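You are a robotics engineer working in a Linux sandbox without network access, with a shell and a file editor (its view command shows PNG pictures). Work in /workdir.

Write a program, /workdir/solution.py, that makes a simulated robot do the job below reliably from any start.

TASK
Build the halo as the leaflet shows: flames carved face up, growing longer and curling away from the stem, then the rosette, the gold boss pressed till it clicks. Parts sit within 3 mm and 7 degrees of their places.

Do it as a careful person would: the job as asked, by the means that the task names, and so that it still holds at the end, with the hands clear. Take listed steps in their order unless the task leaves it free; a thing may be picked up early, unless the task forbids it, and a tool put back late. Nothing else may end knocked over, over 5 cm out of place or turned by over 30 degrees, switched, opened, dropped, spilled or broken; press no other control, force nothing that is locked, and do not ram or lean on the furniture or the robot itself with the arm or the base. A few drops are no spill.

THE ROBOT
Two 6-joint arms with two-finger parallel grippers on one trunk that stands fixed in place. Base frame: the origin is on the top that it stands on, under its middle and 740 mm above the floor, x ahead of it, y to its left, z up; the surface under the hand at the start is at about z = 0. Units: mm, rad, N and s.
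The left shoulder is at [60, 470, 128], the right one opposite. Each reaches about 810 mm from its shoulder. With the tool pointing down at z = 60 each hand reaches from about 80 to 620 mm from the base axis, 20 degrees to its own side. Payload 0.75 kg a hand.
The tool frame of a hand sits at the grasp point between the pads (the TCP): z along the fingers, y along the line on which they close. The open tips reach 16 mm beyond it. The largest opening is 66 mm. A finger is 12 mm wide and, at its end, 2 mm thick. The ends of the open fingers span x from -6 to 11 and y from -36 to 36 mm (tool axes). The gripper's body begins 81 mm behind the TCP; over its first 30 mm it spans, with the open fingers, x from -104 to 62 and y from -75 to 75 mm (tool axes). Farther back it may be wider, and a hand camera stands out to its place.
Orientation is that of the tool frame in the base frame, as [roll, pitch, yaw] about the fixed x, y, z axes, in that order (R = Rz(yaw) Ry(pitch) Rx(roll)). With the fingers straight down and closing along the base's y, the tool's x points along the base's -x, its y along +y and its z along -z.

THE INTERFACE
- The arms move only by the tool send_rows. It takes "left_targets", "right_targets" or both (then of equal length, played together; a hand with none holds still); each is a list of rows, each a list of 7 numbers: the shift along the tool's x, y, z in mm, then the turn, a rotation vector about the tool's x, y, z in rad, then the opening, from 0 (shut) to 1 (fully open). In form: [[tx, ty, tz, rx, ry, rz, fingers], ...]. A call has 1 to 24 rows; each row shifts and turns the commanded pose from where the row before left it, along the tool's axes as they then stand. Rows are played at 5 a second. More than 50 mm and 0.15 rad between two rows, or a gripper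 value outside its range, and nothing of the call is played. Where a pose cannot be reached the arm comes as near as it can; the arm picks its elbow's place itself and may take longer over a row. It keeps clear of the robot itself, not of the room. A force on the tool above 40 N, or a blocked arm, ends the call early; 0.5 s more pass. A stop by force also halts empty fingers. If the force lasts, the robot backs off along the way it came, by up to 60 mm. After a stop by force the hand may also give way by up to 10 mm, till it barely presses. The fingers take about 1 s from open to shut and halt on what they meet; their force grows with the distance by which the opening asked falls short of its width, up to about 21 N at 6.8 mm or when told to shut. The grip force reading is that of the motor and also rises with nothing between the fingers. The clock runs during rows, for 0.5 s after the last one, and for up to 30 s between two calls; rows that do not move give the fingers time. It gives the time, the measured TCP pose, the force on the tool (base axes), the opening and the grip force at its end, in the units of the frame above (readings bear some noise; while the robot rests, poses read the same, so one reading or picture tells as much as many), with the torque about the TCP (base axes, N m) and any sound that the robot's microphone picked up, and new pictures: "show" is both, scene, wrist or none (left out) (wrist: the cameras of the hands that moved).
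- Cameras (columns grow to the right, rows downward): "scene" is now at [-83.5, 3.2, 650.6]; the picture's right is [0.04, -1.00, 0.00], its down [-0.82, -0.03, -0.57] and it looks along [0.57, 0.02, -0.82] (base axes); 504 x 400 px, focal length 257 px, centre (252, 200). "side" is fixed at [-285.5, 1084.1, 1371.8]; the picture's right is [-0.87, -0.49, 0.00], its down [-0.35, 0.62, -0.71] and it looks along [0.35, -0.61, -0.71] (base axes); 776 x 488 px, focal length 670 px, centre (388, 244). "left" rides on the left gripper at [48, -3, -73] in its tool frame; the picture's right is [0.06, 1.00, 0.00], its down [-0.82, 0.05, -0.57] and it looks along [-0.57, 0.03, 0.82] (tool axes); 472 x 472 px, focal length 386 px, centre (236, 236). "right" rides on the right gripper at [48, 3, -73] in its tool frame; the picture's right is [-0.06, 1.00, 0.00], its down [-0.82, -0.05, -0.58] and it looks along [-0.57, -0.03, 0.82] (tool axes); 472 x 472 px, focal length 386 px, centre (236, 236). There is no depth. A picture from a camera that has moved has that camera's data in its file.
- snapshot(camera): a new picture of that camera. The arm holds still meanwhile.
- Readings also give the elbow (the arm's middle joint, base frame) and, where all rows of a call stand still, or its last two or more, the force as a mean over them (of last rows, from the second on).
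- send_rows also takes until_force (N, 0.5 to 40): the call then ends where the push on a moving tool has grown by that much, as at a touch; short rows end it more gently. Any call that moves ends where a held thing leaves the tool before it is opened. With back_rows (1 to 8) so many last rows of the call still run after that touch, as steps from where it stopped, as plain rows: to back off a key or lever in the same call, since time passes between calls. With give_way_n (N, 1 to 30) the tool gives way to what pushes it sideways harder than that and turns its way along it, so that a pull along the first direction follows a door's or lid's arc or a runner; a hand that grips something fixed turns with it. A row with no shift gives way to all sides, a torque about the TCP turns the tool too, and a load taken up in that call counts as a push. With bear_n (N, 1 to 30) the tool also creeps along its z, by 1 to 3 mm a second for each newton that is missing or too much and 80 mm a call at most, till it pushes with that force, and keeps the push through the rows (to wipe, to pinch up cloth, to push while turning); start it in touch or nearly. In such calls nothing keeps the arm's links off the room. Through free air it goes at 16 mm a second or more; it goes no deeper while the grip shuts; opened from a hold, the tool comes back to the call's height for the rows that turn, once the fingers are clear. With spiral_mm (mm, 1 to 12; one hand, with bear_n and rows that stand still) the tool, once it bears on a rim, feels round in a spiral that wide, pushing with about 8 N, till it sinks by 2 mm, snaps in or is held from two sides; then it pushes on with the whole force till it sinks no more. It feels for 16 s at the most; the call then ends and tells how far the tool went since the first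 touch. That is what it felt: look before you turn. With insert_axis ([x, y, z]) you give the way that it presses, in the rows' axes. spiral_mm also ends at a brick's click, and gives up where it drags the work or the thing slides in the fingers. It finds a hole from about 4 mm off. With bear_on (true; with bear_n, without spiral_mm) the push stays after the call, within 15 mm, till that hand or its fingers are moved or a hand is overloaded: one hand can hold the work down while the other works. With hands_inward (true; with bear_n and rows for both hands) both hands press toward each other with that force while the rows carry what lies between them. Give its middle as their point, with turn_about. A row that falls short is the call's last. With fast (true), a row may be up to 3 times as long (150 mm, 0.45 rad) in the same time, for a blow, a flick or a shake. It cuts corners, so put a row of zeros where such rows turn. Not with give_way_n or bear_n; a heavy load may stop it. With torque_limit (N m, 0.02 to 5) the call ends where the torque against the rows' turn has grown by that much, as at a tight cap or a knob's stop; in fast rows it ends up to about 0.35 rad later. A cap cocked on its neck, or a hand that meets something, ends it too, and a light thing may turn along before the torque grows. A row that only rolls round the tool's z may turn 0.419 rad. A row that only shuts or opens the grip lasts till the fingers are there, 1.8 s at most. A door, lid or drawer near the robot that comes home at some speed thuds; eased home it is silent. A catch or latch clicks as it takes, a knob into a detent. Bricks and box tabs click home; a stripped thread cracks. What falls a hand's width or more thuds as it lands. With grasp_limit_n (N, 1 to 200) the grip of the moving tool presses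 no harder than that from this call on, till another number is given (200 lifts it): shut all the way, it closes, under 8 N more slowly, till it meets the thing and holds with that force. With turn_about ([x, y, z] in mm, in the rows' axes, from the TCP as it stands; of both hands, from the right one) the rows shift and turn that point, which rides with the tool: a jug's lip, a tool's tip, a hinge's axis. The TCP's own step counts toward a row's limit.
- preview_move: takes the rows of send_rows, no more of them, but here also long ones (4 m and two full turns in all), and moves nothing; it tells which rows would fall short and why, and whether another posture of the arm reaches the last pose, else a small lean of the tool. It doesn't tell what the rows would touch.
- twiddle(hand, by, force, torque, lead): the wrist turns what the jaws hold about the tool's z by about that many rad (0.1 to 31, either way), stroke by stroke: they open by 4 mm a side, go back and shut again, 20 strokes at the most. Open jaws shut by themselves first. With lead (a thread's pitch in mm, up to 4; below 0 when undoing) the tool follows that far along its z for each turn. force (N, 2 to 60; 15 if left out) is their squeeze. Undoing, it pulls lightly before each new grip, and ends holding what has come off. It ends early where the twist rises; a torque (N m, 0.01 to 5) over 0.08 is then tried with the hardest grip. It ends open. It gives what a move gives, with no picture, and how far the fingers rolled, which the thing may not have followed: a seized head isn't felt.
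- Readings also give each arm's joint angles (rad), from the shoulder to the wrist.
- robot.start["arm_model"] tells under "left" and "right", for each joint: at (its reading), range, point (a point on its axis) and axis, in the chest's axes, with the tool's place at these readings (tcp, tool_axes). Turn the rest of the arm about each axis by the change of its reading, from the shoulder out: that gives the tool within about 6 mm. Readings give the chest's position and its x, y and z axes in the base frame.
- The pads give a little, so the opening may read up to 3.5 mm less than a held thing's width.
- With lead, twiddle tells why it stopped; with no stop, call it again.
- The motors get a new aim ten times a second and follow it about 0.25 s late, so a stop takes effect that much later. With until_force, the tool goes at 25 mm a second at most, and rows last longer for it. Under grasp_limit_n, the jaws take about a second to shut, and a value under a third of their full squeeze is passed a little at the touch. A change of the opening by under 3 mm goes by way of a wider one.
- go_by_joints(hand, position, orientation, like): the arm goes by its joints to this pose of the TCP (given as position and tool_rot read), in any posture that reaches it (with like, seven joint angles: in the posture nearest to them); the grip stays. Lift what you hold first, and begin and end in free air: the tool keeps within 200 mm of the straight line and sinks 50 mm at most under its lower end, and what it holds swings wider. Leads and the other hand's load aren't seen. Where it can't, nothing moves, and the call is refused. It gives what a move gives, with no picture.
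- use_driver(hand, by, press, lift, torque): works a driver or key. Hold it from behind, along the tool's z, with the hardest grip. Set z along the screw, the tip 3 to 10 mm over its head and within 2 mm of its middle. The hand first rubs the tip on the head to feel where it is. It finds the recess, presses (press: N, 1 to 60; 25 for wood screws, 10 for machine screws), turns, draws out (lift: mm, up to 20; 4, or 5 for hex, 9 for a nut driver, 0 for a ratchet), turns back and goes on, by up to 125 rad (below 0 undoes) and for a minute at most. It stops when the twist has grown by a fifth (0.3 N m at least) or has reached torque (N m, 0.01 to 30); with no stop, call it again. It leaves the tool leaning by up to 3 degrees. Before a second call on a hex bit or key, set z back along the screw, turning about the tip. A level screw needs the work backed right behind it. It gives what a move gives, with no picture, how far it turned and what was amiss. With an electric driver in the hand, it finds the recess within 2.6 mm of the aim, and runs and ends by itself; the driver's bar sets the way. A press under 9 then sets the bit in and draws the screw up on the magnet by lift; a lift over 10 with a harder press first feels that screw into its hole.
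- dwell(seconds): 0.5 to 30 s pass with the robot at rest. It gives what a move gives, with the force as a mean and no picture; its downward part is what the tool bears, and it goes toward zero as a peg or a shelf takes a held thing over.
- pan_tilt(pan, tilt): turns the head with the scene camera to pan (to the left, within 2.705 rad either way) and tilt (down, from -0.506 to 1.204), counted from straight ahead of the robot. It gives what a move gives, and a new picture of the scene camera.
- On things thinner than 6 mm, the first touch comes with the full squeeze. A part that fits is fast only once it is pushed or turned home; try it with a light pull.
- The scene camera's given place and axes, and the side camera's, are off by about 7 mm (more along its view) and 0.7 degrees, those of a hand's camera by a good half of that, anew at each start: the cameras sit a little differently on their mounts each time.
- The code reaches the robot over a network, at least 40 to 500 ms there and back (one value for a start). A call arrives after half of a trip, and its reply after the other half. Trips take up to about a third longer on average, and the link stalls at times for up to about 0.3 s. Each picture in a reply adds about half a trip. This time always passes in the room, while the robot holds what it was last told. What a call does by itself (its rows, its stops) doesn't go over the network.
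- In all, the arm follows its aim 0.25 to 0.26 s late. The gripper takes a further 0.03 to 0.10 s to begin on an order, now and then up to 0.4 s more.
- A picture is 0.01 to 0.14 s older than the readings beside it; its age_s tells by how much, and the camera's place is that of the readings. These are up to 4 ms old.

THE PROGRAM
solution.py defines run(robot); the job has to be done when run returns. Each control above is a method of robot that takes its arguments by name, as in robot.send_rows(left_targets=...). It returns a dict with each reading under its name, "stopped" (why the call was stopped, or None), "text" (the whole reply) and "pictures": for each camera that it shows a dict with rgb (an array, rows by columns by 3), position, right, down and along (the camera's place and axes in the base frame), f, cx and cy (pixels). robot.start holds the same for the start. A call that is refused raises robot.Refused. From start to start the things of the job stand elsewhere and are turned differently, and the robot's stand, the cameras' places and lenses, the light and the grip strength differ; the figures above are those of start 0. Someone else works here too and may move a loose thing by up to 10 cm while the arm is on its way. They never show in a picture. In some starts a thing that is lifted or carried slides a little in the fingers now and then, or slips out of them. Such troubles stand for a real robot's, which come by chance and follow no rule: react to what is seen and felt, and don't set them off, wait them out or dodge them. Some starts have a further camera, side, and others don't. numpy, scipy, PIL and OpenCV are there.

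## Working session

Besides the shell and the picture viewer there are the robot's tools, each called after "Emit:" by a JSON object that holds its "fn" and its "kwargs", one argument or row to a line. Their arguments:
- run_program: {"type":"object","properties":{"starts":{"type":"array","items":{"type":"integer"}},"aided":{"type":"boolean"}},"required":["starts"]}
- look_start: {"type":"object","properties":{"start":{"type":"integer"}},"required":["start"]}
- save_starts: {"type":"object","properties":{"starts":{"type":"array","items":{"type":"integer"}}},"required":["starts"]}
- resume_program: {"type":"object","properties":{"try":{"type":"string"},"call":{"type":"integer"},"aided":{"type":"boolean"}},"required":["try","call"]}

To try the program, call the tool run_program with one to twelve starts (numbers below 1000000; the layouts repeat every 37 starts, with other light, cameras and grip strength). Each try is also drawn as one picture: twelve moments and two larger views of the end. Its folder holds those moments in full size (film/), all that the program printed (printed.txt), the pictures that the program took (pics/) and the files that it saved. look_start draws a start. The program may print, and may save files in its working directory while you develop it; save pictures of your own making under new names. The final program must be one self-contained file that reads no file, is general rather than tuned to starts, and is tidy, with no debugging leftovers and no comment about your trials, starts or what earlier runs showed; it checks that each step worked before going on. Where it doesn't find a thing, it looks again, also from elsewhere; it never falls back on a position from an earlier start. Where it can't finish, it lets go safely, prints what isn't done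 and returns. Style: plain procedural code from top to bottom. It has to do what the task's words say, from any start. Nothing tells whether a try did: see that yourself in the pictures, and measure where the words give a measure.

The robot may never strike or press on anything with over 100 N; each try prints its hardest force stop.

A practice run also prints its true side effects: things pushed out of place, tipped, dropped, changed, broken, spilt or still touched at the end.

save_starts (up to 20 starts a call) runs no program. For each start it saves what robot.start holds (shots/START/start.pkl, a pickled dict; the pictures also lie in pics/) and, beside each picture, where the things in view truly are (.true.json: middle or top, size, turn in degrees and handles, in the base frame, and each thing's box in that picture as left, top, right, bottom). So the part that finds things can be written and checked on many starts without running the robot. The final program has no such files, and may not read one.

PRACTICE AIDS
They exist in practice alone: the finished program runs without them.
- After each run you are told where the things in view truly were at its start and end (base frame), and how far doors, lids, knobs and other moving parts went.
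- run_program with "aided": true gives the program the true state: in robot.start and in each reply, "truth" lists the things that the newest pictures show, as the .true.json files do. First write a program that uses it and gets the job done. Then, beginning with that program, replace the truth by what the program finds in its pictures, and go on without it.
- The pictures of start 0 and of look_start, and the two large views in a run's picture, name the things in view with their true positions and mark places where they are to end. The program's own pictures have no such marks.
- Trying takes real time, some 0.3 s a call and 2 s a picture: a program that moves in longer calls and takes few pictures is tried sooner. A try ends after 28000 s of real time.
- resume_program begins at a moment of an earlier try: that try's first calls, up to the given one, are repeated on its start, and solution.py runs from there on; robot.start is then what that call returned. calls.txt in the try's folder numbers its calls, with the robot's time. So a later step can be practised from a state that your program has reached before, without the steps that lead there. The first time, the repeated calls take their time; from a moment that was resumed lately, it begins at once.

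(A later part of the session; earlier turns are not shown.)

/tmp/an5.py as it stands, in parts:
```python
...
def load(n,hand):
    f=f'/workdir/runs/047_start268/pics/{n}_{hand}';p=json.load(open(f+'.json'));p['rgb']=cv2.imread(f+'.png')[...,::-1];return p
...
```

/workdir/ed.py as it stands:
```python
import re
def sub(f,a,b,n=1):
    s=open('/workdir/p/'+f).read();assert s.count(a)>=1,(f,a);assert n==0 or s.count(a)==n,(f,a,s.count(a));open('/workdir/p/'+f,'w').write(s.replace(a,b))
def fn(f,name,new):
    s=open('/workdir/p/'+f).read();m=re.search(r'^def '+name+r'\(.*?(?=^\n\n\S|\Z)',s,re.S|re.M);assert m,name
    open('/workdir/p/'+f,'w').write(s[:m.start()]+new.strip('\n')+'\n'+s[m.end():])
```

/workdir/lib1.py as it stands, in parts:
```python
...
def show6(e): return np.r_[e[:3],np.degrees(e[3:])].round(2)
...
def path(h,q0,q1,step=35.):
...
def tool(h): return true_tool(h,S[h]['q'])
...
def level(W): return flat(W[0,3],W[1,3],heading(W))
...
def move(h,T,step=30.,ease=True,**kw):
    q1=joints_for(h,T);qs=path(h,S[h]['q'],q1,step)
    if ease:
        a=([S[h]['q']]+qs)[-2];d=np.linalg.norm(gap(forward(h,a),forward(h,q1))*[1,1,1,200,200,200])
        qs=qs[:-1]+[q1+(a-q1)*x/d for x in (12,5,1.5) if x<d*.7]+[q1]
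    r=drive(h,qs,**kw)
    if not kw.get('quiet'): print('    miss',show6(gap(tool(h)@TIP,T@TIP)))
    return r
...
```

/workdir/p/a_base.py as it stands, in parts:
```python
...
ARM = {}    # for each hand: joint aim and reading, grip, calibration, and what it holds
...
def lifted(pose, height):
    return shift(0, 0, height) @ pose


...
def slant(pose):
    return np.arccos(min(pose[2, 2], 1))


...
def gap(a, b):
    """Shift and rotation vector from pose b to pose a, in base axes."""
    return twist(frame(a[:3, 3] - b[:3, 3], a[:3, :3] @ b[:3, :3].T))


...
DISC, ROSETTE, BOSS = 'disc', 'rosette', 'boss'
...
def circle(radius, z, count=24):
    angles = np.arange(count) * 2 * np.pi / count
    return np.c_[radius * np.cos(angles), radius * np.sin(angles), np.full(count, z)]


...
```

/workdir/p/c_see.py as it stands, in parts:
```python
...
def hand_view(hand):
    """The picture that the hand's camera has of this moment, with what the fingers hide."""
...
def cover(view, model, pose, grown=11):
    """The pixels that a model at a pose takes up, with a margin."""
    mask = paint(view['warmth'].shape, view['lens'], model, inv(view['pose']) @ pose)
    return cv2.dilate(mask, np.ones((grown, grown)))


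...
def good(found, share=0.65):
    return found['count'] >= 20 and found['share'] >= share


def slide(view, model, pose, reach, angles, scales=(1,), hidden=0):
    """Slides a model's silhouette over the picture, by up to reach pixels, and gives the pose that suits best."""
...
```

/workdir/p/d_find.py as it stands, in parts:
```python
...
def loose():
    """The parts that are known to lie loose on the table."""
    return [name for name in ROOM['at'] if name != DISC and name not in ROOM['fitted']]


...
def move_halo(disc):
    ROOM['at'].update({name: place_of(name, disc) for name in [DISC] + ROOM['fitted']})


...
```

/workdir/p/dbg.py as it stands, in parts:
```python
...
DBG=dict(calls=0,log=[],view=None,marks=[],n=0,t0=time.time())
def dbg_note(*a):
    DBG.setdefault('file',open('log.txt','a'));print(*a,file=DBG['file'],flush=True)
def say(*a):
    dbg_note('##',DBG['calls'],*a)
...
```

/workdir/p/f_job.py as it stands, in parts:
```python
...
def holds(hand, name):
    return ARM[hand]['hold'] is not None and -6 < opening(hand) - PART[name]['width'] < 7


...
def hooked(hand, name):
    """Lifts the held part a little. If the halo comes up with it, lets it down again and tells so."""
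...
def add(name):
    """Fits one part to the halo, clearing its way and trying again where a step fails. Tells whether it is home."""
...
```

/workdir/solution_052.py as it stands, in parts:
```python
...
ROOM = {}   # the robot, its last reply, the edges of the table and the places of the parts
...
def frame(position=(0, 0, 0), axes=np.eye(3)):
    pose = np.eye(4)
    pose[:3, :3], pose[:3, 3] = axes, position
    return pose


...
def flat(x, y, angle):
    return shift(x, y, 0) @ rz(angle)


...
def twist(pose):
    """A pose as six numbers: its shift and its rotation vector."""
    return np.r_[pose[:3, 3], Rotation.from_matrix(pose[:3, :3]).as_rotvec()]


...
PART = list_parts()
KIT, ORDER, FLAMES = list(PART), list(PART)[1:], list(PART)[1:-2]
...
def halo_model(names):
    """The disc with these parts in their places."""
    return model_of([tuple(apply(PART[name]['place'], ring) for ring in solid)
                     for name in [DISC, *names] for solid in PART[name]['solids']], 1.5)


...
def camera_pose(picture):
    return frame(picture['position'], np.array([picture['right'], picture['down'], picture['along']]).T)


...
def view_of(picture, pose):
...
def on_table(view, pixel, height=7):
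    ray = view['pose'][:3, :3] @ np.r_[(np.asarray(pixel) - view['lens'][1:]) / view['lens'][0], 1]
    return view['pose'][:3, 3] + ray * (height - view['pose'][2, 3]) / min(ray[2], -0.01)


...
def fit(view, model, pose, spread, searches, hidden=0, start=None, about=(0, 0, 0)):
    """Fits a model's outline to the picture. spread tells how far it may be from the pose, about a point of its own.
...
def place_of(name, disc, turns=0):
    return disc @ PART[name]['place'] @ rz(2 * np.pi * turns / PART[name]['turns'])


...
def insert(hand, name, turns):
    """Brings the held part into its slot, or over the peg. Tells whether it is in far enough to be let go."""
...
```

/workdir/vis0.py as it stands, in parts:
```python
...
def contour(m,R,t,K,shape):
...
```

```bash
cd /workdir && cat p/b_arm.py; cat p/dbg.py; cat build.py; grep -l "hooked" runs/*/printed.txt | tail -20
```

```text
# ---------------------------------------------------------------- the arms

SIDE = {'left': 1, 'right': -1}
SHOULDER = {hand: np.array([60., 470 * side, 128]) for hand, side in SIDE.items()}
UPPER_ARM, FOREARM, WRIST, CRANK = 305.9, 300.0, 199.7, 0.1974
JOINT_LOW = np.array([-3.0, -1.8, 0.5, -1.5, 0.2, -2.94])
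JOINT_HIGH = np.array([3.0, 1.2, 3.05, 1.5, 2.18, 2.94])
DOWN = np.diag([-1., 1, -1, 1])     # tool pointing down
TIP = shift(3.5, 0, 16)             # between the fingertips, in the tool frame
FULL_OPENING = 66
TRAVEL_HEIGHT = 62                  # of the fingertips
HAND_SHAPE = np.array([(x, side * y, z) for x, y, z in (
    (-2, 30, 16), (9, 30, 16), (3, 10, 16), (-15, 48, -20), (15, 48, -20), (-22, 70, -60), (0, 72, -60), (22, 70, -60),
    (62, 12, -75), (40, 30, -80), (62, 12, -111), (-60, 25, -100), (-104, 12, -111), (-104, 12, -150),
    (50, 50, -200), (-50, 50, -200)) for side in (1, -1)])
BODY_SHAPE = HAND_SHAPE[HAND_SHAPE[:, 2] < -50]
ELBOW_SHAPE = [(-18, -42, 315), (-18, 42, 315)]     # the back corners of the upper arm


def forward(hand, q):
    return (frame(SHOULDER[hand]) @ rz(q[0]) @ ry(q[1] + CRANK) @ shift(0, 0, UPPER_ARM) @ ry(q[2] - CRANK)
            @ shift(0, 0, FOREARM) @ rz(q[3]) @ ry(q[4]) @ rz(q[5]) @ shift(0, 0, WRIST))


def inverse(hand, pose):
    w = pose[:3, 3] - WRIST * pose[:3, 2] - SHOULDER[hand]
    waist = np.arctan2(w[1], w[0])
    elbow = np.arccos(np.clip((w @ w - UPPER_ARM ** 2 - FOREARM ** 2) / (2 * UPPER_ARM * FOREARM), -1, 1))
    up = (np.arctan2(np.hypot(w[0], w[1]), w[2])
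          - np.arctan2(FOREARM * np.sin(elbow), UPPER_ARM + FOREARM * np.cos(elbow)))
    m = (rz(waist) @ ry(up + elbow)).T @ pose
    return np.array([waist, up - CRANK, elbow + CRANK, np.arctan2(m[1, 2], m[0, 2]),
                     np.arccos(np.clip(m[2, 2], -1, 1)), np.arctan2(m[2, 1], -m[2, 0])])


def tool_at(hand, q):
    """Where the tool truly is when the joints read q."""
    return forward(hand, q + ARM[hand]['calibration'][:6])


def tool(hand):
    return tool_at(hand, ARM[hand]['q'])


def joints_for(hand, pose):
    return inverse(hand, pose) - ARM[hand]['calibration'][:6]


def mount(hand, calibration=None):
    """The hand camera's pose in the tool frame."""
    c = ARM[hand]['calibration'] if calibration is None else calibration
    return ARM[hand]['mount'] @ frame(c[6:9], turn(c[9:]))


def azimuth(hand, point):
    return np.arctan2(point[1] - SHOULDER[hand][1], point[0] - SHOULDER[hand][0])


def read_pose(reply, hand):
    return frame(reply[hand + '_position'], Rotation.from_euler('xyz', reply[hand + '_tool_rot']).as_matrix())


def camera_pose(picture):
    return frame(picture['position'], np.array([picture['right'], picture['down'], picture['along']]).T)


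def opening(hand):
    return ROOM['reply'][hand + '_opening']


def push_on(hand):
    """The upward force on the tool."""
    return ROOM['reply'][hand + '_wrist_force'][2]


def off_shoulders(points):
    return np.hypot(points[..., 0] - SHOULDER['left'][0], abs(points[..., 1]) - SHOULDER['left'][1])


def off_blocks(points):
    """How far points keep off the six-sided blocks that the shoulders stand on."""
    x, y, z = (abs(points) - SHOULDER['left'] * [1, 1, 0]).T
    beside, above = np.maximum(x, 0.5 * abs(x) + 0.866 * abs(y)) - 90, z - 72
    return np.hypot(np.maximum(beside, 0), np.maximum(above, 0)).min()


def clearance(points):
    """How far points keep off the mast, the shoulders, the walls and the leaning leaflets; all must be above ground."""
    x, y, z = points.T
    mast = np.hypot(x + 0.3 * np.maximum(z - 95, 0), y) - np.interp(z, (20, 40), (54, 32))
    shoulder = off_shoulders(points) - np.interp(z, (100, 135), (101, 62))
    behind = np.minimum(np.interp(y, *ROOM['foot']) + 0.5 * z, ROOM['back wall']) - x - 8
    return min(mast.min(), shoulder.min(), behind.min(), y.min() - ROOM['right wall'] - 8, 10 * (z.min() + 9))


def leeway(hand, q):
    """How many mm the arm has to spare at these joint angles; below zero where it may not take them."""
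    elbow = apply(frame(SHOULDER[hand]) @ rz(q[0]) @ ry(q[1]), ELBOW_SHAPE)
    joints = min((q - JOINT_LOW).min(), (JOINT_HIGH - q).min(), SIDE[hand] * q[0] + 2, 1 - SIDE[hand] * q[0])
    gripper = apply(tool_at(hand, q), HAND_SHAPE)
    body = apply(forward(hand, q), BODY_SHAPE)      # where the robot itself believes the gripper's body to be
    return min(joints / 0.015, elbow[:, 1].min() - ROOM['right wall'], clearance(gripper), off_blocks(gripper) - 18,
               clearance(body + [0, 0, 4]) + 2, body[:, 2].min())


def raised(pose):
    return lifted(pose, max(0, TRAVEL_HEIGHT - (pose @ TIP)[2, 3]))


def barred(hand, pose):
    """Whether the robot has refused to go to this pose, or to one straight above it."""
    steps = [gap(refused, pose) for refused in ARM[hand]['refused']]
    return any(norm(step[:2]) < 15 and step[2] > -15 and norm(step[3:]) < 0.1 for step in steps)


def reaches(hand, pose, spare=0):
    """Whether the tool can come down to a pose from the travel height."""
    return (all(leeway(hand, joints_for(hand, stop)) > spare for stop in (pose, raised(pose)))
            and not barred(hand, pose))


def note(hand, reply):
    """Takes in a reply: where the arm is, and whether the boss was last heard to snap home or to pop loose."""
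    ROOM['reply'], ARM[hand]['q'] = reply, inverse(hand, read_pose(reply, hand))
    heard = str(reply.get('heard'))
    home, loosened = max(heard.rfind('snap'), heard.rfind('click')), heard.rfind('pop')
    if home != loosened:
        ROOM['clicked'] = home > loosened


def send(hand, aims, still=2, look=False, **options):
    """Plays joint aims as rows of tool steps. Tells whether all of them were played."""
    arm = ARM[hand]
    poses = [forward(hand, q) for q in [arm['aim'], *aims]]
    steps = [twist(inv(a) @ b).tolist() for a, b in zip(poses, poses[1:])] + [[0.] * 6] * still
    rows = [step + [min(arm['grip'] / FULL_OPENING, 1.)] for step in steps]
    arm['aim'], complete = ([arm['aim'], *aims])[-1], True
    while rows and complete:
        show = 'wrist' if look and len(rows) <= 24 else 'none'
        reply = ROOM['robot'].send_rows(**{hand + '_targets': rows[:24]}, show=show, **options)
        rows, complete = rows[24:], not reply['stopped'] and 'out of reach' not in reply['text']
        note(hand, reply)
        dbg_call(hand, reply, complete) #dbg
    if hand in reply.get('pictures', {}):
        arm['q'] = inverse(hand, camera_pose(reply['pictures'][hand]) @ inv(arm['mount']))
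    if 'out of reach' in reply['text']:
        arm['refused'].append(tool_at(hand, arm['aim']))
    if not complete:
        arm['aim'] = arm['q']
    return complete


def set_grip(hand, width, look=False):
    ARM[hand]['grip'] = float(width)
    return send(hand, [], still=5, look=look)


def line(hand, start, end, step):
    """Joint angles for a sweep of the tool about the shoulder; the wrist rolls evenly, never through its end stop."""
    ends = []
    for q in (start, end):
        pose = forward(hand, q)
        bearing, radius = azimuth(hand, pose[:3, 3]), norm((pose[:3, 3] - SHOULDER[hand])[:2])
        lean = twist(pose @ rz(q[0] - q[5]) @ DOWN)[3:]
        ends.append(np.r_[bearing, radius, pose[2, 3], lean, q[5] - q[0]])
    change, apart = ends[1] - ends[0], gap(forward(hand, start), forward(hand, end))
    count = int(max(norm(apart[:3]) / step, norm(apart[3:]) / 0.12, abs(change[6]) / 0.12)) + 1
    between = [ends[0] + change * k / count for k in range(1, count)]
    return [inverse(hand, frame(apply(flat(*SHOULDER[hand][:2], v[0]), (v[1], 0, v[2])), turn(v[3:6]))
                    @ DOWN @ rz(v[6])) for v in between] + [end]


def slack(q, sense):
    """How far the aim of each joint has to lead it, for friction and weight, when it moves in this sense."""
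    load = 6.29 * np.sin(q[1] + CRANK) + 3.81 * np.sin(q[1] + q[2])
    return np.where(sense > 0, [2.5, 5 - 1.6 * load, 3.5, 1.5, 3, 4], [-2, -3 - 4 * load, -11, -1.5, -8, -4]) / 1000


def drive(hand, path, **options):
    """Takes the joints along a path, each aim leading by its joint's slack, and eases into the end."""
    arm = ARM[hand]
    before, end = [arm['q'], *path][-2:]
    length = norm(gap(forward(hand, before), forward(hand, end)) * [1, 1, 1, 200, 200, 200])
    path = path[:-1] + [end + (before - end) * left / length for left in (12, 5, 1.5) if left < 0.7 * length] + [end]
    aim, reached, aims = arm['aim'], arm['q'], []
    run = np.zeros(6) #dbg
    for q in path:
        change = q - reached
        moving = abs(change) > 0.0015
        new = np.where(moving, q + slack(q, change), aim)
        reached = np.where(moving, q, reached)
        run = np.where(moving, np.where(run * change > 0, run + change, change), run) #dbg
        step = gap(forward(hand, new), forward(hand, aim))
        count = int(max(norm(step[:3]) / 47, norm(step[3:]) / 0.14)) + 1
        aims += [aim + (new - aim) * (k + 1) / count for k in range(count)]
        aim = new
    complete = send(hand, aims, **options)
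    dbg_miss(hand, end, run) #dbg
    return complete


def move(hand, pose, step=15, **options):
    return drive(hand, line(hand, ARM[hand]['q'], joints_for(hand, pose), step), **options)


def drawn_in(hand, q):
    """The joint angles with the tool drawn towards the shoulder, if it is far out."""
    pose = forward(hand, q)
    outward = (pose[:3, 3] - SHOULDER[hand]) * [1, 1, 0]
    return inverse(hand, frame(outward * (min(340 / norm(outward), 1) - 1)) @ pose)


def route(hand, start, end, step):
    """The way between two raised poses: straight if that is clear, else the best one over the open table."""
    near, far = drawn_in(hand, start), drawn_in(hand, end)
    routes, costs = [[start, end], [start, near, end], [start, far, end], [start, near, far, end]], []
    for x, y in ((280, 120), (330, 270)):
        hub = joints_for(hand, shift(x, SIDE[hand] * y, TRAVEL_HEIGHT + 20) @ DOWN)
        turning = [np.r_[hub[:5], start[5]], np.r_[hub[:5], end[5]]]
        routes += [[start, *turning, end], [start, near, *turning, far, end]]
    enough = min(leeway(hand, start), leeway(hand, end), 8) - 1
    for stops in routes:
        path = [q for a, b in zip(stops, stops[1:]) for q in line(hand, a, b, 12)]
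        costs.append(sum(max(0, enough - leeway(hand, q)) for q in path) + len(path) / 20)
        if costs[0] < len(path) / 20 + 1 and len(costs) == 1:
            break
    stops = routes[np.argmin(costs)]
    if len(costs) > 1: dbg_note('   route', np.argmin(costs), np.array(costs), round(enough), min(leeway(hand, q) for a, b in zip(stops, stops[1:]) for q in line(hand, a, b, 12)).round(1)) #dbg
    return [q for a, b in zip(stops, stops[1:]) for q in line(hand, a, b, step)]


def travel(hand, pose, **options):
    """Goes up, across and down to a pose, after parking the other hand."""
    arm, other = ARM[hand], 'left' if hand == 'right' else 'right'
    if not ARM[other]['parked']:
        park(other)
    if arm['parked']:
        renew_aim(hand)
    arm['parked'] = False
    up, above = joints_for(hand, raised(tool(hand))), joints_for(hand, raised(pose))
    path = line(hand, arm['q'], up, 15) + route(hand, up, above, 42 if arm['hold'] is None else 30)
    if raised(pose)[2, 3] > pose[2, 3] + 1:
        path += [above] + line(hand, above, joints_for(hand, pose), 15)
    return drive(hand, path, **options)


def park(hand):
    """Takes a hand up and aside, clear of the work and of the head camera's view."""
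    other = 'left' if hand == 'right' else 'right'
    was_parked, ARM[other]['parked'] = ARM[other]['parked'], True
    travel(hand, shift(320, 450 * SIDE[hand], 230) @ DOWN, still=0)
    ARM[hand]['parked'], ARM[other]['parked'] = True, was_parked


def renew_aim(hand):
    """Tells the arm its aim outright: stops reset it, and steps that are added up let it drift."""
    arm = ARM[hand]
    pose = forward(hand, arm['aim'])
    reply = ROOM['robot'].go_by_joints(hand=hand, position=pose[:3, 3].tolist(),
                                       orientation=Rotation.from_matrix(pose[:3, :3]).as_euler('xyz').tolist(),
                                       like=list(ROOM['reply'][hand + '_joint angles']))
    note(hand, reply)
    dbg_call(hand, reply, True) #dbg


def stir(hand, pose, width, calm=0, **options):
    """Eases the tool to a pose while the wrist stirs by so many mm, after some calm rows, to work past friction."""
    q = joints_for(hand, pose)
    start = ARM[hand]['aim']
    end = q + 0.6 * slack(q, np.ones(6)) + 0.4 * slack(q, -np.ones(6)) - [0, 0, 0.004, 0, 0, 0]
    aims, rows = [], 15 + calm
    for row in range(1, rows + 1):
        size = width / WRIST * np.interp(row, (calm, calm + 3, rows - 4, rows), (0, 1, 1, 0))
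        circling = np.array([0, 0, 0, np.sin(1.2 * row), np.sin(0.85 * row), np.sin(row + 1)])
        aims.append(start + (end - start) * min(1, row / 8) + size * circling)
    return send(hand, aims, still=0, **options)


import pickle, os, time
np.set_printoptions(precision=1,suppress=True,linewidth=170)
DBG=dict(calls=0,log=[],view=None,marks=[],n=0,t0=time.time())
def dbg_note(*a):
    DBG.setdefault('file',open('log.txt','a'));print(*a,file=DBG['file'],flush=True)
def say(*a):
    dbg_note('##',DBG['calls'],*a)
def show6(e): return '[%.1f %.1f %.1f | %.1f %.1f %.1f]'%tuple(np.r_[e[:3],np.degrees(e[3:])])
def dbg_call(hand,r,complete):
    DBG['calls']+=1;dbg_truth(r)
    extra=[l for l in r['text'].split('\n') if not l.split(':')[0] in r and not l.startswith(('left','right','chest','head','time'))]
    dbg_note(DBG['calls'],hand[0],'t%.0f'%r['time'],(tool(hand)@TIP)[:3,3],'F',r[hand+'_wrist_force'],'op',r[hand+'_opening'],'P' if r.get('pictures') else '','STOP? HEARD '+str(r['heard']) if r.get('heard') else '','' if complete else 'STOP '+str(r['stopped']),' '.join(extra)[:300])
def dbg_miss(hand,end,run=np.zeros(6)):
    A=ARM[hand];dbg_note('    miss',show6(gap(tool(hand)@TIP,tool_at(hand,end)@TIP)),'dq',1000*(A['q']-end),'lead',1000*(A['aim']-A['q']),'run',(1000*run).astype(int))
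    if 0: open('slack.txt','a').write(' '.join(map(str,[SIDE[hand],int(A['hold'] is not None),*A['q'],*A['aim'],*end,*run]))+'\n')
def dbg_flush():
    v=DBG['view']
    if v is None or not DBG.get('draw',True): return
    o=cv2.resize(v['image'].astype(np.uint8),None,fx=1.5,fy=1.5,interpolation=cv2.INTER_CUBIC)
    for P,A in DBG['marks']:
        for p,a in zip((P+.5)*1.5-.5,A): cv2.circle(o,(int(round(p[0])),int(round(p[1]))),1,(0,255,255) if a else (255,0,255),-1)
    cv2.imwrite('v%03d.jpg'%DBG['n'],o[...,::-1])
def dbg_fit(v,P,A):
    if DBG['view'] is None or v['image'] is not DBG['view']['image']: DBG.update(view=v,marks=[],n=DBG['calls'])
    DBG['marks'].append((P,A));dbg_flush()
def dbg_save(tag=''):
    pickle.dump((ARM,{k:v for k,v in ROOM.items() if k not in('robot','reply')},DBG['calls']),open('state%03d.pkl'%DBG['calls'],'wb'));say('saved',tag)
def dbg_load(robot,f):
    a,r,DBG['calls']=pickle.load(open(f,'rb'));ARM.update(a);ROOM.update(r,robot=robot,reply=robot.start)
def dbg_other(t):
    DBG['calls']+=1;dbg_note(DBG['calls'],t)
TNAME={'halo disc':DISC,'lotus rosette':ROSETTE,'gold boss':BOSS}
def dbg_pose(t):
    n=TNAME.get(t['name'],t['name']);a=np.radians(t['yaw'])
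    if n==DISC: T=flat(*t['centre'][:2],a+np.pi/2)@shift(26,0,0)
    elif n not in FLAMES: T=flat(*t['centre'][:2],a)
    else: P=PART[n]['solids'][0][0];T=flat(*t['centre'][:2],a)@frame(-(P.min(0)+P.max(0))/2)
    return lifted(T,t['foot_top_z'][0])
def dbg_truth(r):
    for t in r.get('truth',[]): DBG.setdefault('truth',{})[TNAME.get(t['name'],t['name'])]=t;DBG.setdefault('first',{}).setdefault(t['name'],t)
def dbg_tell(name):
    t=DBG.get('truth',{}).get(name)
    return t and (t['centre'],t['yaw'],'tilt',t['tilt'],t['foot_top_z'])
def dbg_end():
    dbg_truth(ROOM['robot'].snapshot(camera='scene'));T=DBG.get('truth',{})
    if DISC in T:
        for n in ORDER:
            if n in T:
                e=twist(inv(place_of(n,dbg_pose(T[DISC])))@dbg_pose(T[n]))
                if n not in FLAMES: e[5]=(e[5]+np.pi/8)%(np.pi/4)-np.pi/8
                say('TRUE',n,show6(e),'tilt',T[n]['tilt'],T[n]['foot_top_z'])
    for n,t in T.items():
        if n not in KIT and n in DBG['first']:
            d=norm(np.subtract(t['centre'],DBG['first'][n]['centre']))
            if d>2: say('TRUE MOVED',n,round(d),DBG['first'][n]['centre'],t['centre'])
    say('END real %.0f s cpu %.0f s'%(time.time()-DBG['t0'],time.process_time()))
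import sys,re
fs=['a_base.py','b_arm.py','c_see.py','d_find.py','e_plan.py','f_job.py']
s='\n\n\n'.join(open('/workdir/p/'+f).read().strip('\n') for f in fs)+'\n'
if 'final' in sys.argv:
    s=''.join(l for l in s.splitlines(True) if '#dbg' not in l)
else:
    s+='\n'+open('/workdir/p/dbg.py').read()
    for a in sys.argv[1:]: s+='\n'+open(a).read()
compile(s,'solution.py','exec')
open('/workdir/solution.py','w').write(s)
```

```bash
cd /workdir && cat > /tmp/hk.py <<'E'
import sys,json,numpy as np,cv2
sys.path.insert(0,'/workdir')
import solution_052 as S
from solution_052 import *
np.set_printoptions(precision=2,suppress=True,linewidth=160)
def pic(d,n):
    j=json.load(open(f'{d}/pics/{n}.json'));j['rgb']=cv2.imread(f'{d}/pics/{n}.png')[...,::-1].copy();return j
def s6(e): return '[%.1f %.1f %.1f | %.1f %.1f %.1f]'%tuple(np.r_[e[:3],np.degrees(e[3:])])
d='runs/053_start331'
name='right short flame'
print(FLAMES)
ROOM.update(at={},fitted=FLAMES[:6] if isinstance(FLAMES,list) else list(FLAMES)[:6])
model=halo_model(ROOM['fitted'])
V={}
for n in ('349_left','350_left','351_left'):
    p=pic(d,n);v=view_of(p,camera_pose(p))
    h=np.zeros((472,472),np.uint8);cv2.fillPoly(h,[np.array([[0,240],[135,175],[140,135],[183,135],[185,78],[303,78],[308,145],[330,150],[340,175],[472,255],[472,472],[0,472]])],1);v['hidden']=h;V[n]=v
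v=V['349_left']
slot=on_table(v,(245,80),14)
best=None
for dz in (-6,-3,0,3,6):
  for a in np.arange(0,6.28,.1):
    disc=flat(0,0,a);pl=place_of(name,disc)@frame(PART[name]['nose'])
    slot=on_table(v,(245,80),14+dz)
    disc=frame([*(slot-pl[:3,3])[:2],dz])@disc
    if (disc[:3,3]-slot)@v['pose'][:3,1]>-30: continue
    f=fit(v,model,disc,(6,6,6,.01,.01,.1),(16,12,8,6,4,3,2,2))
    if best is None or f['count']>best['count']: best=f
print(best['count'],best['share'],s6(twist(best['pose'])))
disc=best['pose']
for n in ('350_left','351_left'):
    for lab,pose in (('lying',disc),('riding',V[n]['pose']@inv(v['pose'])@disc)):
      for sp in ((4,4,.4,.003,.003,.05),(4,4,.05,.003,.003,.05),(4,4,5,.003,.003,.05)):
        f=fit(V[n],model,pose,sp,(12,8,6,4,3,2,2))
        print(n,lab,sp[2],f['count'],round(f['share'],2),s6(twist(inv(disc)@f['pose'])))
E
python3 /tmp/hk.py; grep -h -B3 "hooked" runs/04[5-9]*/log.txt runs/05*/log.txt 2>/dev/null | head -60
```

```text
['crown flame', 'left long flame', 'right long flame', 'left medium flame', 'right medium flame', 'left short flame', 'right short flame', 'left tiny flame', 'right tiny flame']
33 0.39285714285714285 [202.9 9.2 -3.3 | -0.2 0.1 80.7]
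350_left lying 0.4 20 0.25 [-0.3 0.9 0.1 | -0.0 -0.0 -1.2]
350_left lying 0.05 19 0.24 [-0.2 0.8 -0.0 | 0.0 0.0 -1.2]
350_left lying 5 21 0.24 [1.8 -4.7 -6.6 | -0.0 0.0 0.2]
350_left riding 0.4 26 0.31 [1.3 3.4 10.3 | 0.5 -0.6 -0.2]
350_left riding 0.05 27 0.31 [1.2 3.4 10.3 | 0.5 -0.6 -0.2]
350_left riding 5 27 0.31 [1.8 1.9 7.3 | 0.5 -0.6 -0.0]
351_left lying 0.4 9 0.05 [3.2 -2.3 0.0 | -0.0 -0.0 -2.2]
351_left lying 0.05 10 0.06 [2.8 -1.9 -0.0 | 0.0 0.0 -2.0]
351_left lying 5 13 0.08 [4.1 -0.2 9.5 | -0.0 -0.0 -3.0]
351_left riding 0.4 7 0.08 [4.8 -1.3 53.0 | 1.0 -1.7 -3.2]
351_left riding 0.05 8 0.1 [4.5 -1.2 53.0 | 1.1 -1.7 -3.1]
351_left riding 5 9 0.1 [3.1 -0.7 50.4 | 1.0 -1.7 -3.0]
114 l t377 [158.5  66.9  13.6] F [0.4, 0.4, -7.2] op 38.5 P   
    miss [-0.7 2.1 -3.1 | 0.3 0.1 -0.1] dq [-0.5  2.9  7.4  0.3 -4.1  0.5] lead [  1.  -31.6 -18.4   1.2   7.1  -4.7] run [  0 -28 -16   0  45   0]
   halo 28 0.28 [0.6 1.4 0.1 | 0.0 -0.0 -0.2] [202.9 0.5 0.4 | 0.0 -0.0 125.2]
## 114 hooked
--
410 r t1265 [202.7 -79.   25. ] F [0.0, 1.8, -9.6] op 38.3 P   
    miss [-0.8 -1.2 -4.5 | -0.7 0.2 -0.3] dq [  4.    8.5   1.4 -10.8  -5.9  16.5] lead [-10.4 -30.6 -12.4   9.3   8.9 -12.5] run [  0 -42 -13 -89  30 100]
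   halo 43 0.35 [0.2 2.1 0.0 | -0.0 -0.0 0.4] [203.7 1.1 0.2 | 0.0 -0.0 163.0]
## 410 hooked
```

```bash
cd /workdir && grep -n "nose\|entry" p/a_base.py; grep -n "def halo_model" -A12 p/*.py; grep -n "def place_of" -A12 p/*.py; cat >> /tmp/hk.py <<'E'
print('---')
best=None
for dz in (-8,-5,-2,1,4,7):
  for a in np.arange(1.2,1.9,.04):
   for py in (80,100,120,140):
    disc=flat(0,0,a);pl=place_of(name,disc)@frame(PART[name]['nose'])
    slot=on_table(v,(240,py),14+dz)
    disc=frame([*(slot-pl[:3,3])[:2],dz])@disc
    f=fit(v,model,disc,(6,6,6,.02,.02,.1),(16,12,8,6,4,3,2,2))
    if best is None or f['count']>best['count']: best=f
print(best['count'],best['share'],s6(twist(best['pose'])))
disc=best['pose']
def draw(v,pose):
    o=v['image'].astype(np.uint8)[...,::-1].copy();_,px,_=contour(v,model,inv(v['pose'])@pose,v['hidden'])
    for q in px: cv2.circle(o,(int(round(q[0])),int(round(q[1]))),1,(0,255,255),-1)
    return o
T=[draw(v,disc)]
for n in ('350_left','351_left'):
    for lab,pose in (('lying',disc),('riding',V[n]['pose']@inv(v['pose'])@disc)):
      for sp in ((4,4,.4,.003,.003,.05),(4,4,.05,.003,.003,.05),(4,4,5,.003,.003,.05)):
        f=fit(V[n],model,pose,sp,(12,8,6,4,3,2,2))
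        print(n,lab,sp[2],f['count'],round(f['share'],2),s6(twist(inv(disc)@f['pose'])))
        if sp[2]==.4 and n[:3]=='350': T.append(draw(V[n],f['pose']))
cv2.imwrite('/tmp/m.png',np.hstack(T))
E
python3 /tmp/hk.py | sed -n '/---/,$p'
```

```text
179:    the point about which the part may tip between them. nose is the point that enters, entry how far above its
189:                nose=(-5, 0, 0), entry=16, turns=1)
191:                          hinge=(0, 0, 4.5), nose=(0, 0, 0), entry=22, turns=8)
193:                       nose=(0, 0, 0), entry=9, turns=12)
p/a_base.py:233:def halo_model(names):
p/a_base.py-234-    """The disc with these parts in their places."""
p/a_base.py-235-    return model_of([tuple(apply(PART[name]['place'], ring) for ring in solid)
p/a_base.py-236-                     for name in [DISC, *names] for solid in PART[name]['solids']], 1.5)
p/a_base.py-237-
p/a_base.py-238-
p/e_plan.py:59:def place_of(name, disc, turns=0):
p/e_plan.py-60-    return disc @ PART[name]['place'] @ rz(2 * np.pi * turns / PART[name]['turns'])
p/e_plan.py-61-
p/e_plan.py-62-
p/e_plan.py-63-def easiest_turns(hand, name, grasp, disc):
p/e_plan.py-64-    """Of the ways in which a held part fits, the one that suits the arm best."""
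p/e_plan.py-65-    return min(range(PART[name]['turns']), key=lambda turns: strain(hand, place_of(name, disc, turns) @ grasp))
p/e_plan.py-66-
p/e_plan.py-67-
p/e_plan.py-68-def plan_fitting(name, pose, disc):
p/e_plan.py-69-    """The hand and the upright grasp that take a part from this pose straight to its place, or None."""
p/e_plan.py-70-    plans = []
p/e_plan.py-71-    for hand in SIDE:
---
82 0.9879518072289156 [203.2 -5.0 5.5 | 0.3 1.1 90.8]
350_left lying 0.4 51 0.52 [0.6 -0.0 0.1 | -0.0 -0.0 -0.8]
350_left lying 0.05 50 0.53 [0.5 -0.1 0.0 | -0.0 -0.0 -0.8]
350_left lying 5 58 0.65 [1.6 0.9 4.7 | -0.0 -0.0 -0.3]
350_left riding 0.4 64 0.74 [2.5 2.1 9.5 | 0.4 -0.7 0.4]
350_left riding 0.05 60 0.7 [2.8 2.0 10.1 | 0.4 -0.7 0.2]
350_left riding 5 67 0.76 [1.6 1.6 7.2 | 0.4 -0.7 0.3]
351_left lying 0.4 14 0.08 [-4.6 0.7 -0.0 | 0.0 0.0 3.9]
351_left lying 0.05 12 0.07 [-4.6 0.7 -0.0 | 0.0 0.0 3.9]
351_left lying 5 9 0.06 [1.5 0.7 2.4 | -0.0 -0.0 -0.2]
351_left riding 0.4 2 0.03 [2.9 -2.0 52.5 | 0.7 -1.9 -2.4]
351_left riding 0.05 2 0.03 [2.9 -2.0 52.5 | 0.7 -1.9 -2.4]
351_left riding 5 10 0.12 [-1.1 -0.2 55.4 | 0.7 -1.9 0.2]
```

View /tmp/m.png

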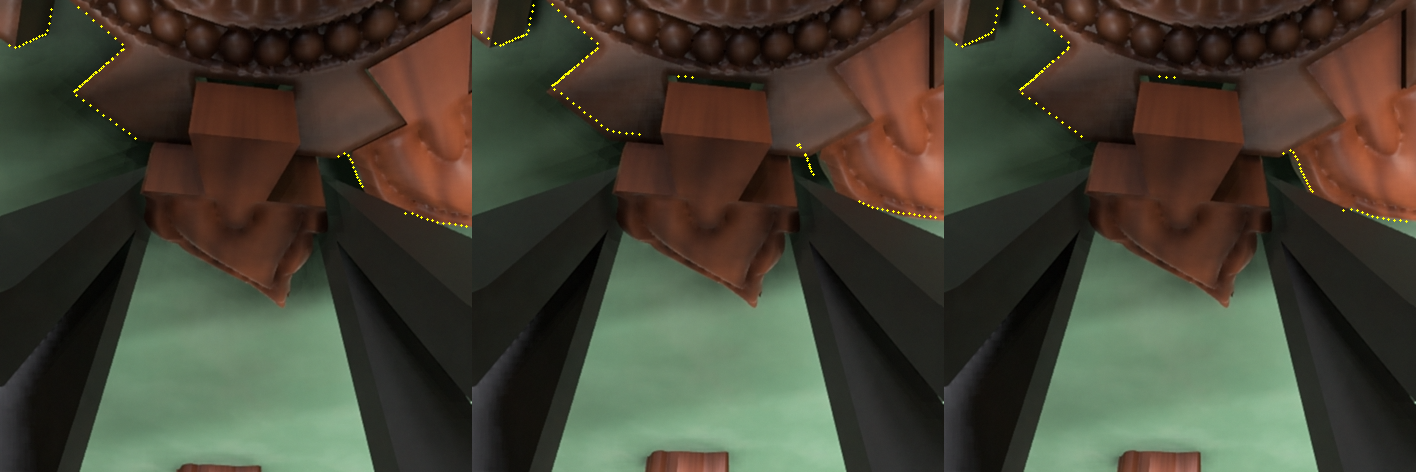

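```bash
cd /workdir && cp -r p p_old52 && cat > /tmp/e1.py <<'E'
from ed import *
fn('f_job.py','hooked','''def hooked(hand, name):
    """Lifts the held part a little. If the halo comes up with it, lets it down again and tells so."""
    low, disc = tool(hand), ROOM['at'][DISC]
    move(hand, lifted(low, 16), 3, look=True)
    if not holds(hand, name):
        return False
    lying, riding = [fit_halo(hand, name, pose)['share'] for pose in (disc, tool(hand) @ inv(low) @ disc)]
    say('hook test', round(lying, 2), round(riding, 2), gap(tool(hand), low)[:3]) #dbg
    if lying > riding + 0.1 and see_halo(hand, name):
        return False
    say('hooked') #dbg
    move(hand, low, 3)
    return True
''')
fn('f_job.py','see_halo','''def fit_halo(hand, name, disc, wide=False):
    """Fits the halo to the hand's picture, near a pose of the disc and past the part that is being fitted."""
    view, hold = hand_view(hand), ARM[hand]['hold']
    hidden = cover(view, PART[name], place_of(name, disc) if hold is None else tool(hand) @ hold, 13)
    for other in loose():
        hidden |= cover(view, PART[other], ROOM['at'][other], 13)
    model = halo_model([other for other in ROOM['fitted'] if other in FLAMES and other != name])
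    starts = [None, slide(view, model, disc, 30, (-0.06, -0.03, 0, 0.03, 0.06), hidden=hidden)] if wide else [None]
    return max((fit(view, model, disc, (4, 4, 0.4, 0.003, 0.003, 0.05), (12, 8, 6, 4, 3, 2, 2), hidden, start)
                for start in starts), key=lambda result: result['count'])


def see_halo(hand, name, wide=False):
    """Measures the disc and updates the places of all that is on it. Tells whether it was seen lying flat."""
    found = fit_halo(hand, name, ROOM['at'][DISC], wide)
    dbg_note('   halo', found['count'], round(found['share'], 2), show6(twist(inv(ROOM['at'][DISC]) @ found['pose'])), show6(twist(found['pose']))) #dbg
    lying = good(found, 0.55) and abs(found['pose'][2, 3]) < 4 and slant(found['pose']) < 0.03
    if lying:
        move_halo(lifted(level(found['pose']), found['pose'][2, 3]))
    return lying
''')
E
PYTHONPATH=$PYTHONPATH:/workdir python3 /tmp/e1.py; diff p_old52/f_job.py p/f_job.py; cat eU.py; cat > eH.py <<'E'
_fh=feel_home
_done=set()
def feel_home(hand,name,turns):
    h=_fh(hand,name,turns)
    if name!=BOSS and name not in _done:
        _done.add(name);say('STRESS pull out from',round(h,1));return 99
    return h
DBG['draw']=False
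E
python3 build.py eH.py
```

```text
96c96
<     low = tool(hand)
---
>     low, disc = tool(hand), ROOM['at'][DISC]
98c98,102
<     if not holds(hand, name) or see_halo(hand, name):
---
>     if not holds(hand, name):
>         return False
>     lying, riding = [fit_halo(hand, name, pose)['share'] for pose in (disc, tool(hand) @ inv(low) @ disc)]
>     say('hook test', round(lying, 2), round(riding, 2), gap(tool(hand), low)[:3]) #dbg
>     if lying > riding + 0.1 and see_halo(hand, name):
272,274c276,278
< def see_halo(hand, name, wide=False):
<     """Measures the disc past the part that is being fitted, and updates the places of all that is on it."""
<     view, disc, hold = hand_view(hand), ROOM['at'][DISC], ARM[hand]['hold']
---
> def fit_halo(hand, name, disc, wide=False):
>     """Fits the halo to the hand's picture, near a pose of the disc and past the part that is being fitted."""
>     view, hold = hand_view(hand), ARM[hand]['hold']
280,282c284,291
<     found = max((fit(view, model, disc, (4, 4, 0.4, 0.003, 0.003, 0.05), (12, 8, 6, 4, 3, 2, 2), hidden, start)
<                  for start in starts), key=lambda result: result['count'])
<     dbg_note('   halo', found['count'], round(found['share'], 2), show6(twist(inv(disc) @ found['pose'])), show6(twist(found['pose']))) #dbg
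---
>     return max((fit(view, model, disc, (4, 4, 0.4, 0.003, 0.003, 0.05), (12, 8, 6, 4, 3, 2, 2), hidden, start)
>                 for start in starts), key=lambda result: result['count'])
> 
> 
> def see_halo(hand, name, wide=False):
>     """Measures the disc and updates the places of all that is on it. Tells whether it was seen lying flat."""
>     found = fit_halo(hand, name, ROOM['at'][DISC], wide)
>     dbg_note('   halo', found['count'], round(found['share'], 2), show6(twist(inv(ROOM['at'][DISC]) @ found['pose'])), show6(twist(found['pose']))) #dbg
# stress test: parts are let go early over their slots; some seatings are denied
RNG=np.random.default_rng(int.from_bytes(os.urandom(3),'big'))
_feel,_seat,_add=feel_home,seat,add
PICKED=[str(n) for n in RNG.permutation(FLAMES)]
EARLY=set(PICKED[:5]+[ROSETTE]*int(RNG.random()<.5)+[BOSS]*int(RNG.random()<.5));DENY={n:2 for n in PICKED[5:7]}
def feel_home(hand,name,turns):
    if name not in EARLY: return _feel(hand,name,turns)
    EARLY.discard(name);entry=PART[name]['entry']
    for k in range(2):
        check_hold(hand,name);see_halo(hand,name)
        off=astray(hand,name,turns)
        e=np.r_[RNG.normal(0,RNG.choice([0.2,1.5]),2),entry+(2 if k==0 else -1)]
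        stir(hand,frame(e-off[:3])@tool(hand),1.6,look=True)
    say('EARLY',name,show6(astray(hand,name,turns)))
    return 0
def seat(hand,name):
    ok=_seat(hand,name)
    if ok and DENY.get(name,0)>0:
        DENY[name]-=1;say('DENIED',name);return False
    return ok
def add(name):
    ok=_add(name);say('RESULT',name,ok,dbg_tell(name));return ok
```

```bash
cd /workdir && cat > /tmp/e2.py <<'E'
from ed import *
fn('f_job.py','hooked','''def hooked(hand, name):
    """Lifts the held part in small steps. If the halo comes up with it, lets it down again and tells so."""
    low = tool(hand)
    for height in (15, 26):
        before, disc = tool(hand), ROOM['at'][DISC]
        move(hand, lifted(low, height), 3, look=True)
        if not holds(hand, name):
            break
        lying, riding = [fit_halo(hand, name, pose)['share'] for pose in (disc, tool(hand) @ inv(before) @ disc)]
        say('hook test', round(lying, 2), round(riding, 2), gap(tool(hand), before)[:3]) #dbg
        if riding > lying - 0.1 or not see_halo(hand, name):
            say('hooked') #dbg
            move(hand, low, 3)
            return True
    return False
''')
E
PYTHONPATH=$PYTHONPATH:/workdir python3 /tmp/e2.py; python3 build.py eH.py; cat runs/04[3-9]*/log.txt | grep "^   halo" | awk '{b=int($3*10); h[b]++} END{for(k=0;k<=10;k++) print k/10, h[k]}'; cat res.sh
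```

```text
0 28
0.1 
0.2 2
0.3 1
0.4 12
0.5 7
0.6 10
0.7 61
0.8 296
0.9 386
1 74
#!/bin/bash
# verdicts of a batch: res.sh 031
for d in runs/$1_start*; do
python3 - $d <<'P'
import sys,re
d=sys.argv[1];L=open(d+'/log.txt').read().split('\n')
T=[l for l in L if ' TRUE ' in l and 'MOVED' not in l]
E=[[float(x) for x in re.search(r'\[(.*?)\]',l).group(1).replace('|','').split()] for l in T]
w=max([((e[0]**2+e[1]**2+e[2]**2)**.5,l.split('TRUE ')[1].split(' [')[0]) for e,l in zip(E,T)],default=(0,''))
a=max([abs(e[5]) for e,l in zip(E,T) if 'boss' not in l],default=0)
c=lambda k:sum(k in l for l in L)
t=[l for l in L if re.match(r'\d+ [lr] t',l)][-1].split()[2]
print(d[5:],len(T),'%.1fmm %s %.1fdeg'%(w[0],w[1],a),t,'| pick',c(' pick '),'ins',c(' insert '),'nudge',c(' nudge '),'sweep',c(' sweep '),'press',c(' pressed '),'route',c('ROUTE'),'stop',c('STOP ')-c('STOP? '),'thud',c('thud'),'pop',c('pop'),[l.split('MOVED')[1] for l in L if 'MOVED' in l],open(d+'/printed.txt').read().strip()[-60:])
P
done
```

Emit:
{"fn": "run_program", "kwargs": {
  "starts": [35,16],
  "aided": true
}}

```text
start 35: the program ran to its end; ended at 1676 s after 492 calls; force stops 0; side effects: none; picture: runs/054_start35/film.png
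truly, at the start (base frame, mm): halo disc middle [133.0, -112.0, 19.0], turned 91.0 degrees; crown flame middle [372.0, -534.0, 8.0], turned -179.0 degrees; left long flame middle [464.0, -4.0, 8.0], turned -162.0 degrees; right long flame middle [325.0, -265.0, 8.0], turned 88.0 degrees; left medium flame middle [222.0, 19.0, 8.0], turned -114.0 degrees; right medium flame middle [579.0, 51.0, 8.0], turned 179.0 degrees; left short flame middle [379.0, -358.0, 8.0], turned -176.0 degrees; right short flame middle [366.0, 20.0, 8.0], turned 66.0 degrees; left tiny flame middle [451.0, -86.0, 8.0], turned 130.0 degrees; right tiny flame middle [288.0, -165.0, 8.0], turned -133.0 degrees; lotus rosette middle [131.0, -237.0, 7.0], turned 37.0 degrees; gold boss middle [181.0, 205.0, 9.0], turned 12.0 degrees; lantern base middle [335.0, 590.0, 20.0], turned -90.0 degrees; lantern roof middle [365.0, 345.0, 32.0], turned -90.0 degrees; battery candle middle [240.0, 450.0, 31.0], turned -90.0 degrees; lantern leaflet middle [619.0, 590.0, 133.0], turned -90.0 degrees
truly, at the end (base frame, mm): halo disc middle [184.0, 0.0, 19.0], turned -37.0 degrees; crown flame middle [259.0, 99.0, 8.0], turned 54.0 degrees; left long flame middle [205.0, 113.0, 8.0], turned 90.0 degrees; right long flame middle [286.0, 51.0, 8.0], turned 18.0 degrees; left medium flame middle [152.0, 93.0, 8.0], turned 124.0 degrees; right medium flame middle [281.0, -5.0, 8.0], turned -19.0 degrees; left short flame middle [124.0, 49.0, 8.0], turned 160.0 degrees; right short flame middle [246.0, -44.0, 8.0], turned -55.0 degrees; left tiny flame middle [128.0, 1.0, 8.0], turned -164.0 degrees; right tiny flame middle [199.0, -54.0, 8.0], turned -91.0 degrees; lotus rosette middle [199.0,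 21.0, 23.0], turned 52.0 degrees; gold boss middle [200.0, 21.0, 38.0], turned 6.0 degrees; battery candle middle [240.0, 450.0, 31.0], turned -90.0 degrees; lantern roof middle [365.0, 345.0, 32.0], turned -90.0 degrees; lantern base middle [335.0, 590.0, 20.0], turned -90.0 degrees; bud finial middle [240.0, 250.0, 21.0], turned -90.0 degrees
The halo is built and the boss has clicked.

start 16: the program ran to its end; ended at 1595 s after 500 calls; force stops 0; side effects: none; picture: runs/054_start16/film.png
truly, at the start (base frame, mm): halo disc middle [288.0, -15.0, 19.0], turned -93.0 degrees; crown flame middle [115.0, -155.0, 8.0], turned 57.0 degrees; left long flame middle [191.0, 343.0, 8.0], turned -118.0 degrees; right long flame middle [250.0, -140.0, 8.0], turned 17.0 degrees; left medium flame middle [134.0, 153.0, 8.0], turned -140.0 degrees; right medium flame middle [393.0, 268.0, 8.0], turned -68.0 degrees; left short flame middle [378.0, -190.0, 8.0], turned -96.0 degrees; right short flame middle [365.0, 137.0, 8.0], turned 23.0 degrees; left tiny flame middle [235.0, 132.0, 8.0], turned -165.0 degrees; right tiny flame middle [209.0, -334.0, 8.0], turned -36.0 degrees; lotus rosette middle [506.0, -440.0, 7.0], turned 159.0 degrees; gold boss middle [497.0, 327.0, 9.0], turned 35.0 degrees; halo leaflet middle [579.0, -65.0, 133.0], turned -101.0 degrees
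truly, at the end (base frame, mm): halo disc middle [227.0, -3.0, 19.0], turned 111.0 degrees; crown flame middle [111.0, -47.0, 8.0], turned -159.0 degrees; left long flame middle [149.0, -87.0, 8.0], turned -123.0 degrees; right long flame middle [113.0, 8.0, 8.0], turned 165.0 degrees; left medium flame middle [205.0, -98.0, 8.0], turned -87.0 degrees; right medium flame middle [147.0, 53.0, 8.0], turned 129.0 degrees; left short flame middle [251.0, -75.0, 8.0], turned -52.0 degrees; right short flame middle [197.0, 68.0, 8.0], turned 93.0 degrees; left tiny flame middle [274.0, -33.0, 8.0], turned -16.0 degrees; right tiny flame middle [242.0, 51.0, 8.0], turned 57.0 degrees; lotus rosette middle [203.0, -12.0, 23.0], turned -114.0 degrees; gold boss middle [202.0, -12.0, 38.0], turned -26.0 degrees; bud finial middle [240.0, 450.0, 21.0], turned -90.0 degrees; lantern roof middle [365.0, 545.0, 32.0], turned -90.0 degrees; battery candle middle [240.0, 650.0, 31.0], turned -90.0 degrees; lantern base middle [335.0, 790.0, 20.0], turned -90.0 degrees
The left tiny flame did not go in and is laid down again.
The halo is built and the boss has clicked.
```

```bash
cd /workdir; python3 build.py final; cp solution.py solution_055.py; bash res.sh 054; grep -h "STRESS\|hook" runs/054_start*/log.txt; grep -h END runs/054*/log.txt; awk 'length>120' solution.py | wc -l; grep -c "dbg\|say(" solution.py
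```

```text
054_start16 11 1.5mm left short flame 1.0deg t1595 | pick 15 ins 16 nudge 0 sweep 17 press 2 route 0 stop -1 thud 0 pop 0 [] laid down again.
The halo is built and the boss has clicked.
054_start35 11 1.0mm left tiny flame 1.0deg t1676 | pick 17 ins 19 nudge 0 sweep 0 press 3 route 0 stop -1 thud 0 pop 0 [] The halo is built and the boss has clicked.
## 137 STRESS pull out from 1.4
## 138 hook test 0.85 0.17 [ 0.3 -3.  10.6]
## 139 hook test 0.87 0.18 [-0.2 -0.5 12.5]
## 184 STRESS pull out from -0.4
## 185 hook test 0.19 0.77 [-0.4  0.2 11.2]
## 185 hooked
## 211 STRESS pull out from 15.1
## 212 hook test 0.98 0.33 [-0.6 -4.  13.5]
## 213 hook test 0.95 0.3 [-0.1 -0.3 12.6]
## 246 STRESS pull out from 1.2
## 247 hook test 0.21 0.7 [-0.4  1.2 13.6]
## 247 hooked
## 268 STRESS pull out from 13.9
## 269 hook test 0.88 0.22 [-0.7  2.1 12.6]
## 270 hook test 0.91 0.24 [ 0.2 -0.2 12.2]
## 313 STRESS pull out from 0.7
## 314 hook test 0.14 0.82 [-1.3 -3.4 11.4]
## 314 hooked
## 341 STRESS pull out from 0.5
## 342 hook test 0.23 0.74 [-0.9  2.7 11.9]
## 342 hooked
## 390 STRESS pull out from 1.3
## 391 hook test 0.37 1.0 [-0.8  0.1  9.4]
## 391 hooked
## 424 STRESS pull out from 1.2
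## 425 hook test 0.81 0 [-0.3 -2.   9.2]
## 425 hooked
## 451 STRESS pull out from 1.1
## 452 hook test 0.94 0.08 [ 0.1 -0.6 13.5]
## 453 hook test 0.85 0.15 [-0.7 -0.8 11.2]
## 106 STRESS pull out from -0.2
## 107 hook test 0.84 0.26 [ 0.2 -0.2 14.2]
## 108 hook test 0.88 0.35 [-0.  -0.6 11.6]
## 150 STRESS pull out from -0.3
## 151 hook test 0.5 0.77 [-0.1 -0.5 13.3]
## 151 hooked
## 172 STRESS pull out from 0.2
## 173 hook test 0.91 0.25 [-0.1 -0.9 13.2]
## 174 hook test 0.84 0.39 [ 0.1  0.2 12.1]
## 183 hook test 0.9 0.29 [ 0.5 -0.6 14.7]
## 184 hook test 0.94 0.34 [-0.3 -0.3 10. ]
## 225 STRESS pull out from 1.5
## 226 hook test 0.06 0.64 [-0.7  3.1 10.9]
## 226 hooked
## 263 STRESS pull out from 0.7
## 264 hook test 0.94 0.32 [-0.3  1.8 12.9]
## 265 hook test 0.98 0.35 [-0.1 -0.   9.9]
## 301 STRESS pull out from 0.9
## 302 hook test 0.81 0.23 [ 0.2  0.1 11.6]
## 303 hook test 0.86 0.3 [-0.7 -0.1 11.2]
## 333 STRESS pull out from -1.3
## 334 hook test 0.79 0.22 [-0.8  1.9 12.5]
## 335 hook test 0.82 0.19 [ 0.3 -0.7 13.3]
## 370 STRESS pull out from 0.8
## 371 hook test 0 0 [ 0.2 -0.7  9.9]
## 371 hooked
## 407 STRESS pull out from 1.2
## 408 hook test 0.9 0 [ 0.1  0.3 12.3]
## 409 hook test 0.95 0.44 [ 0.1  0.4 13.3]
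## 449 STRESS pull out from 0.1
## 450 hook test 0.97 0.03 [ 0.5  1.4 14.5]
## 451 hook test 0.93 0.1 [-0.2  0.4  9.7]
## 499 END real 1374 s cpu 52 s
## 491 END real 1445 s cpu 49 s
0
0
```

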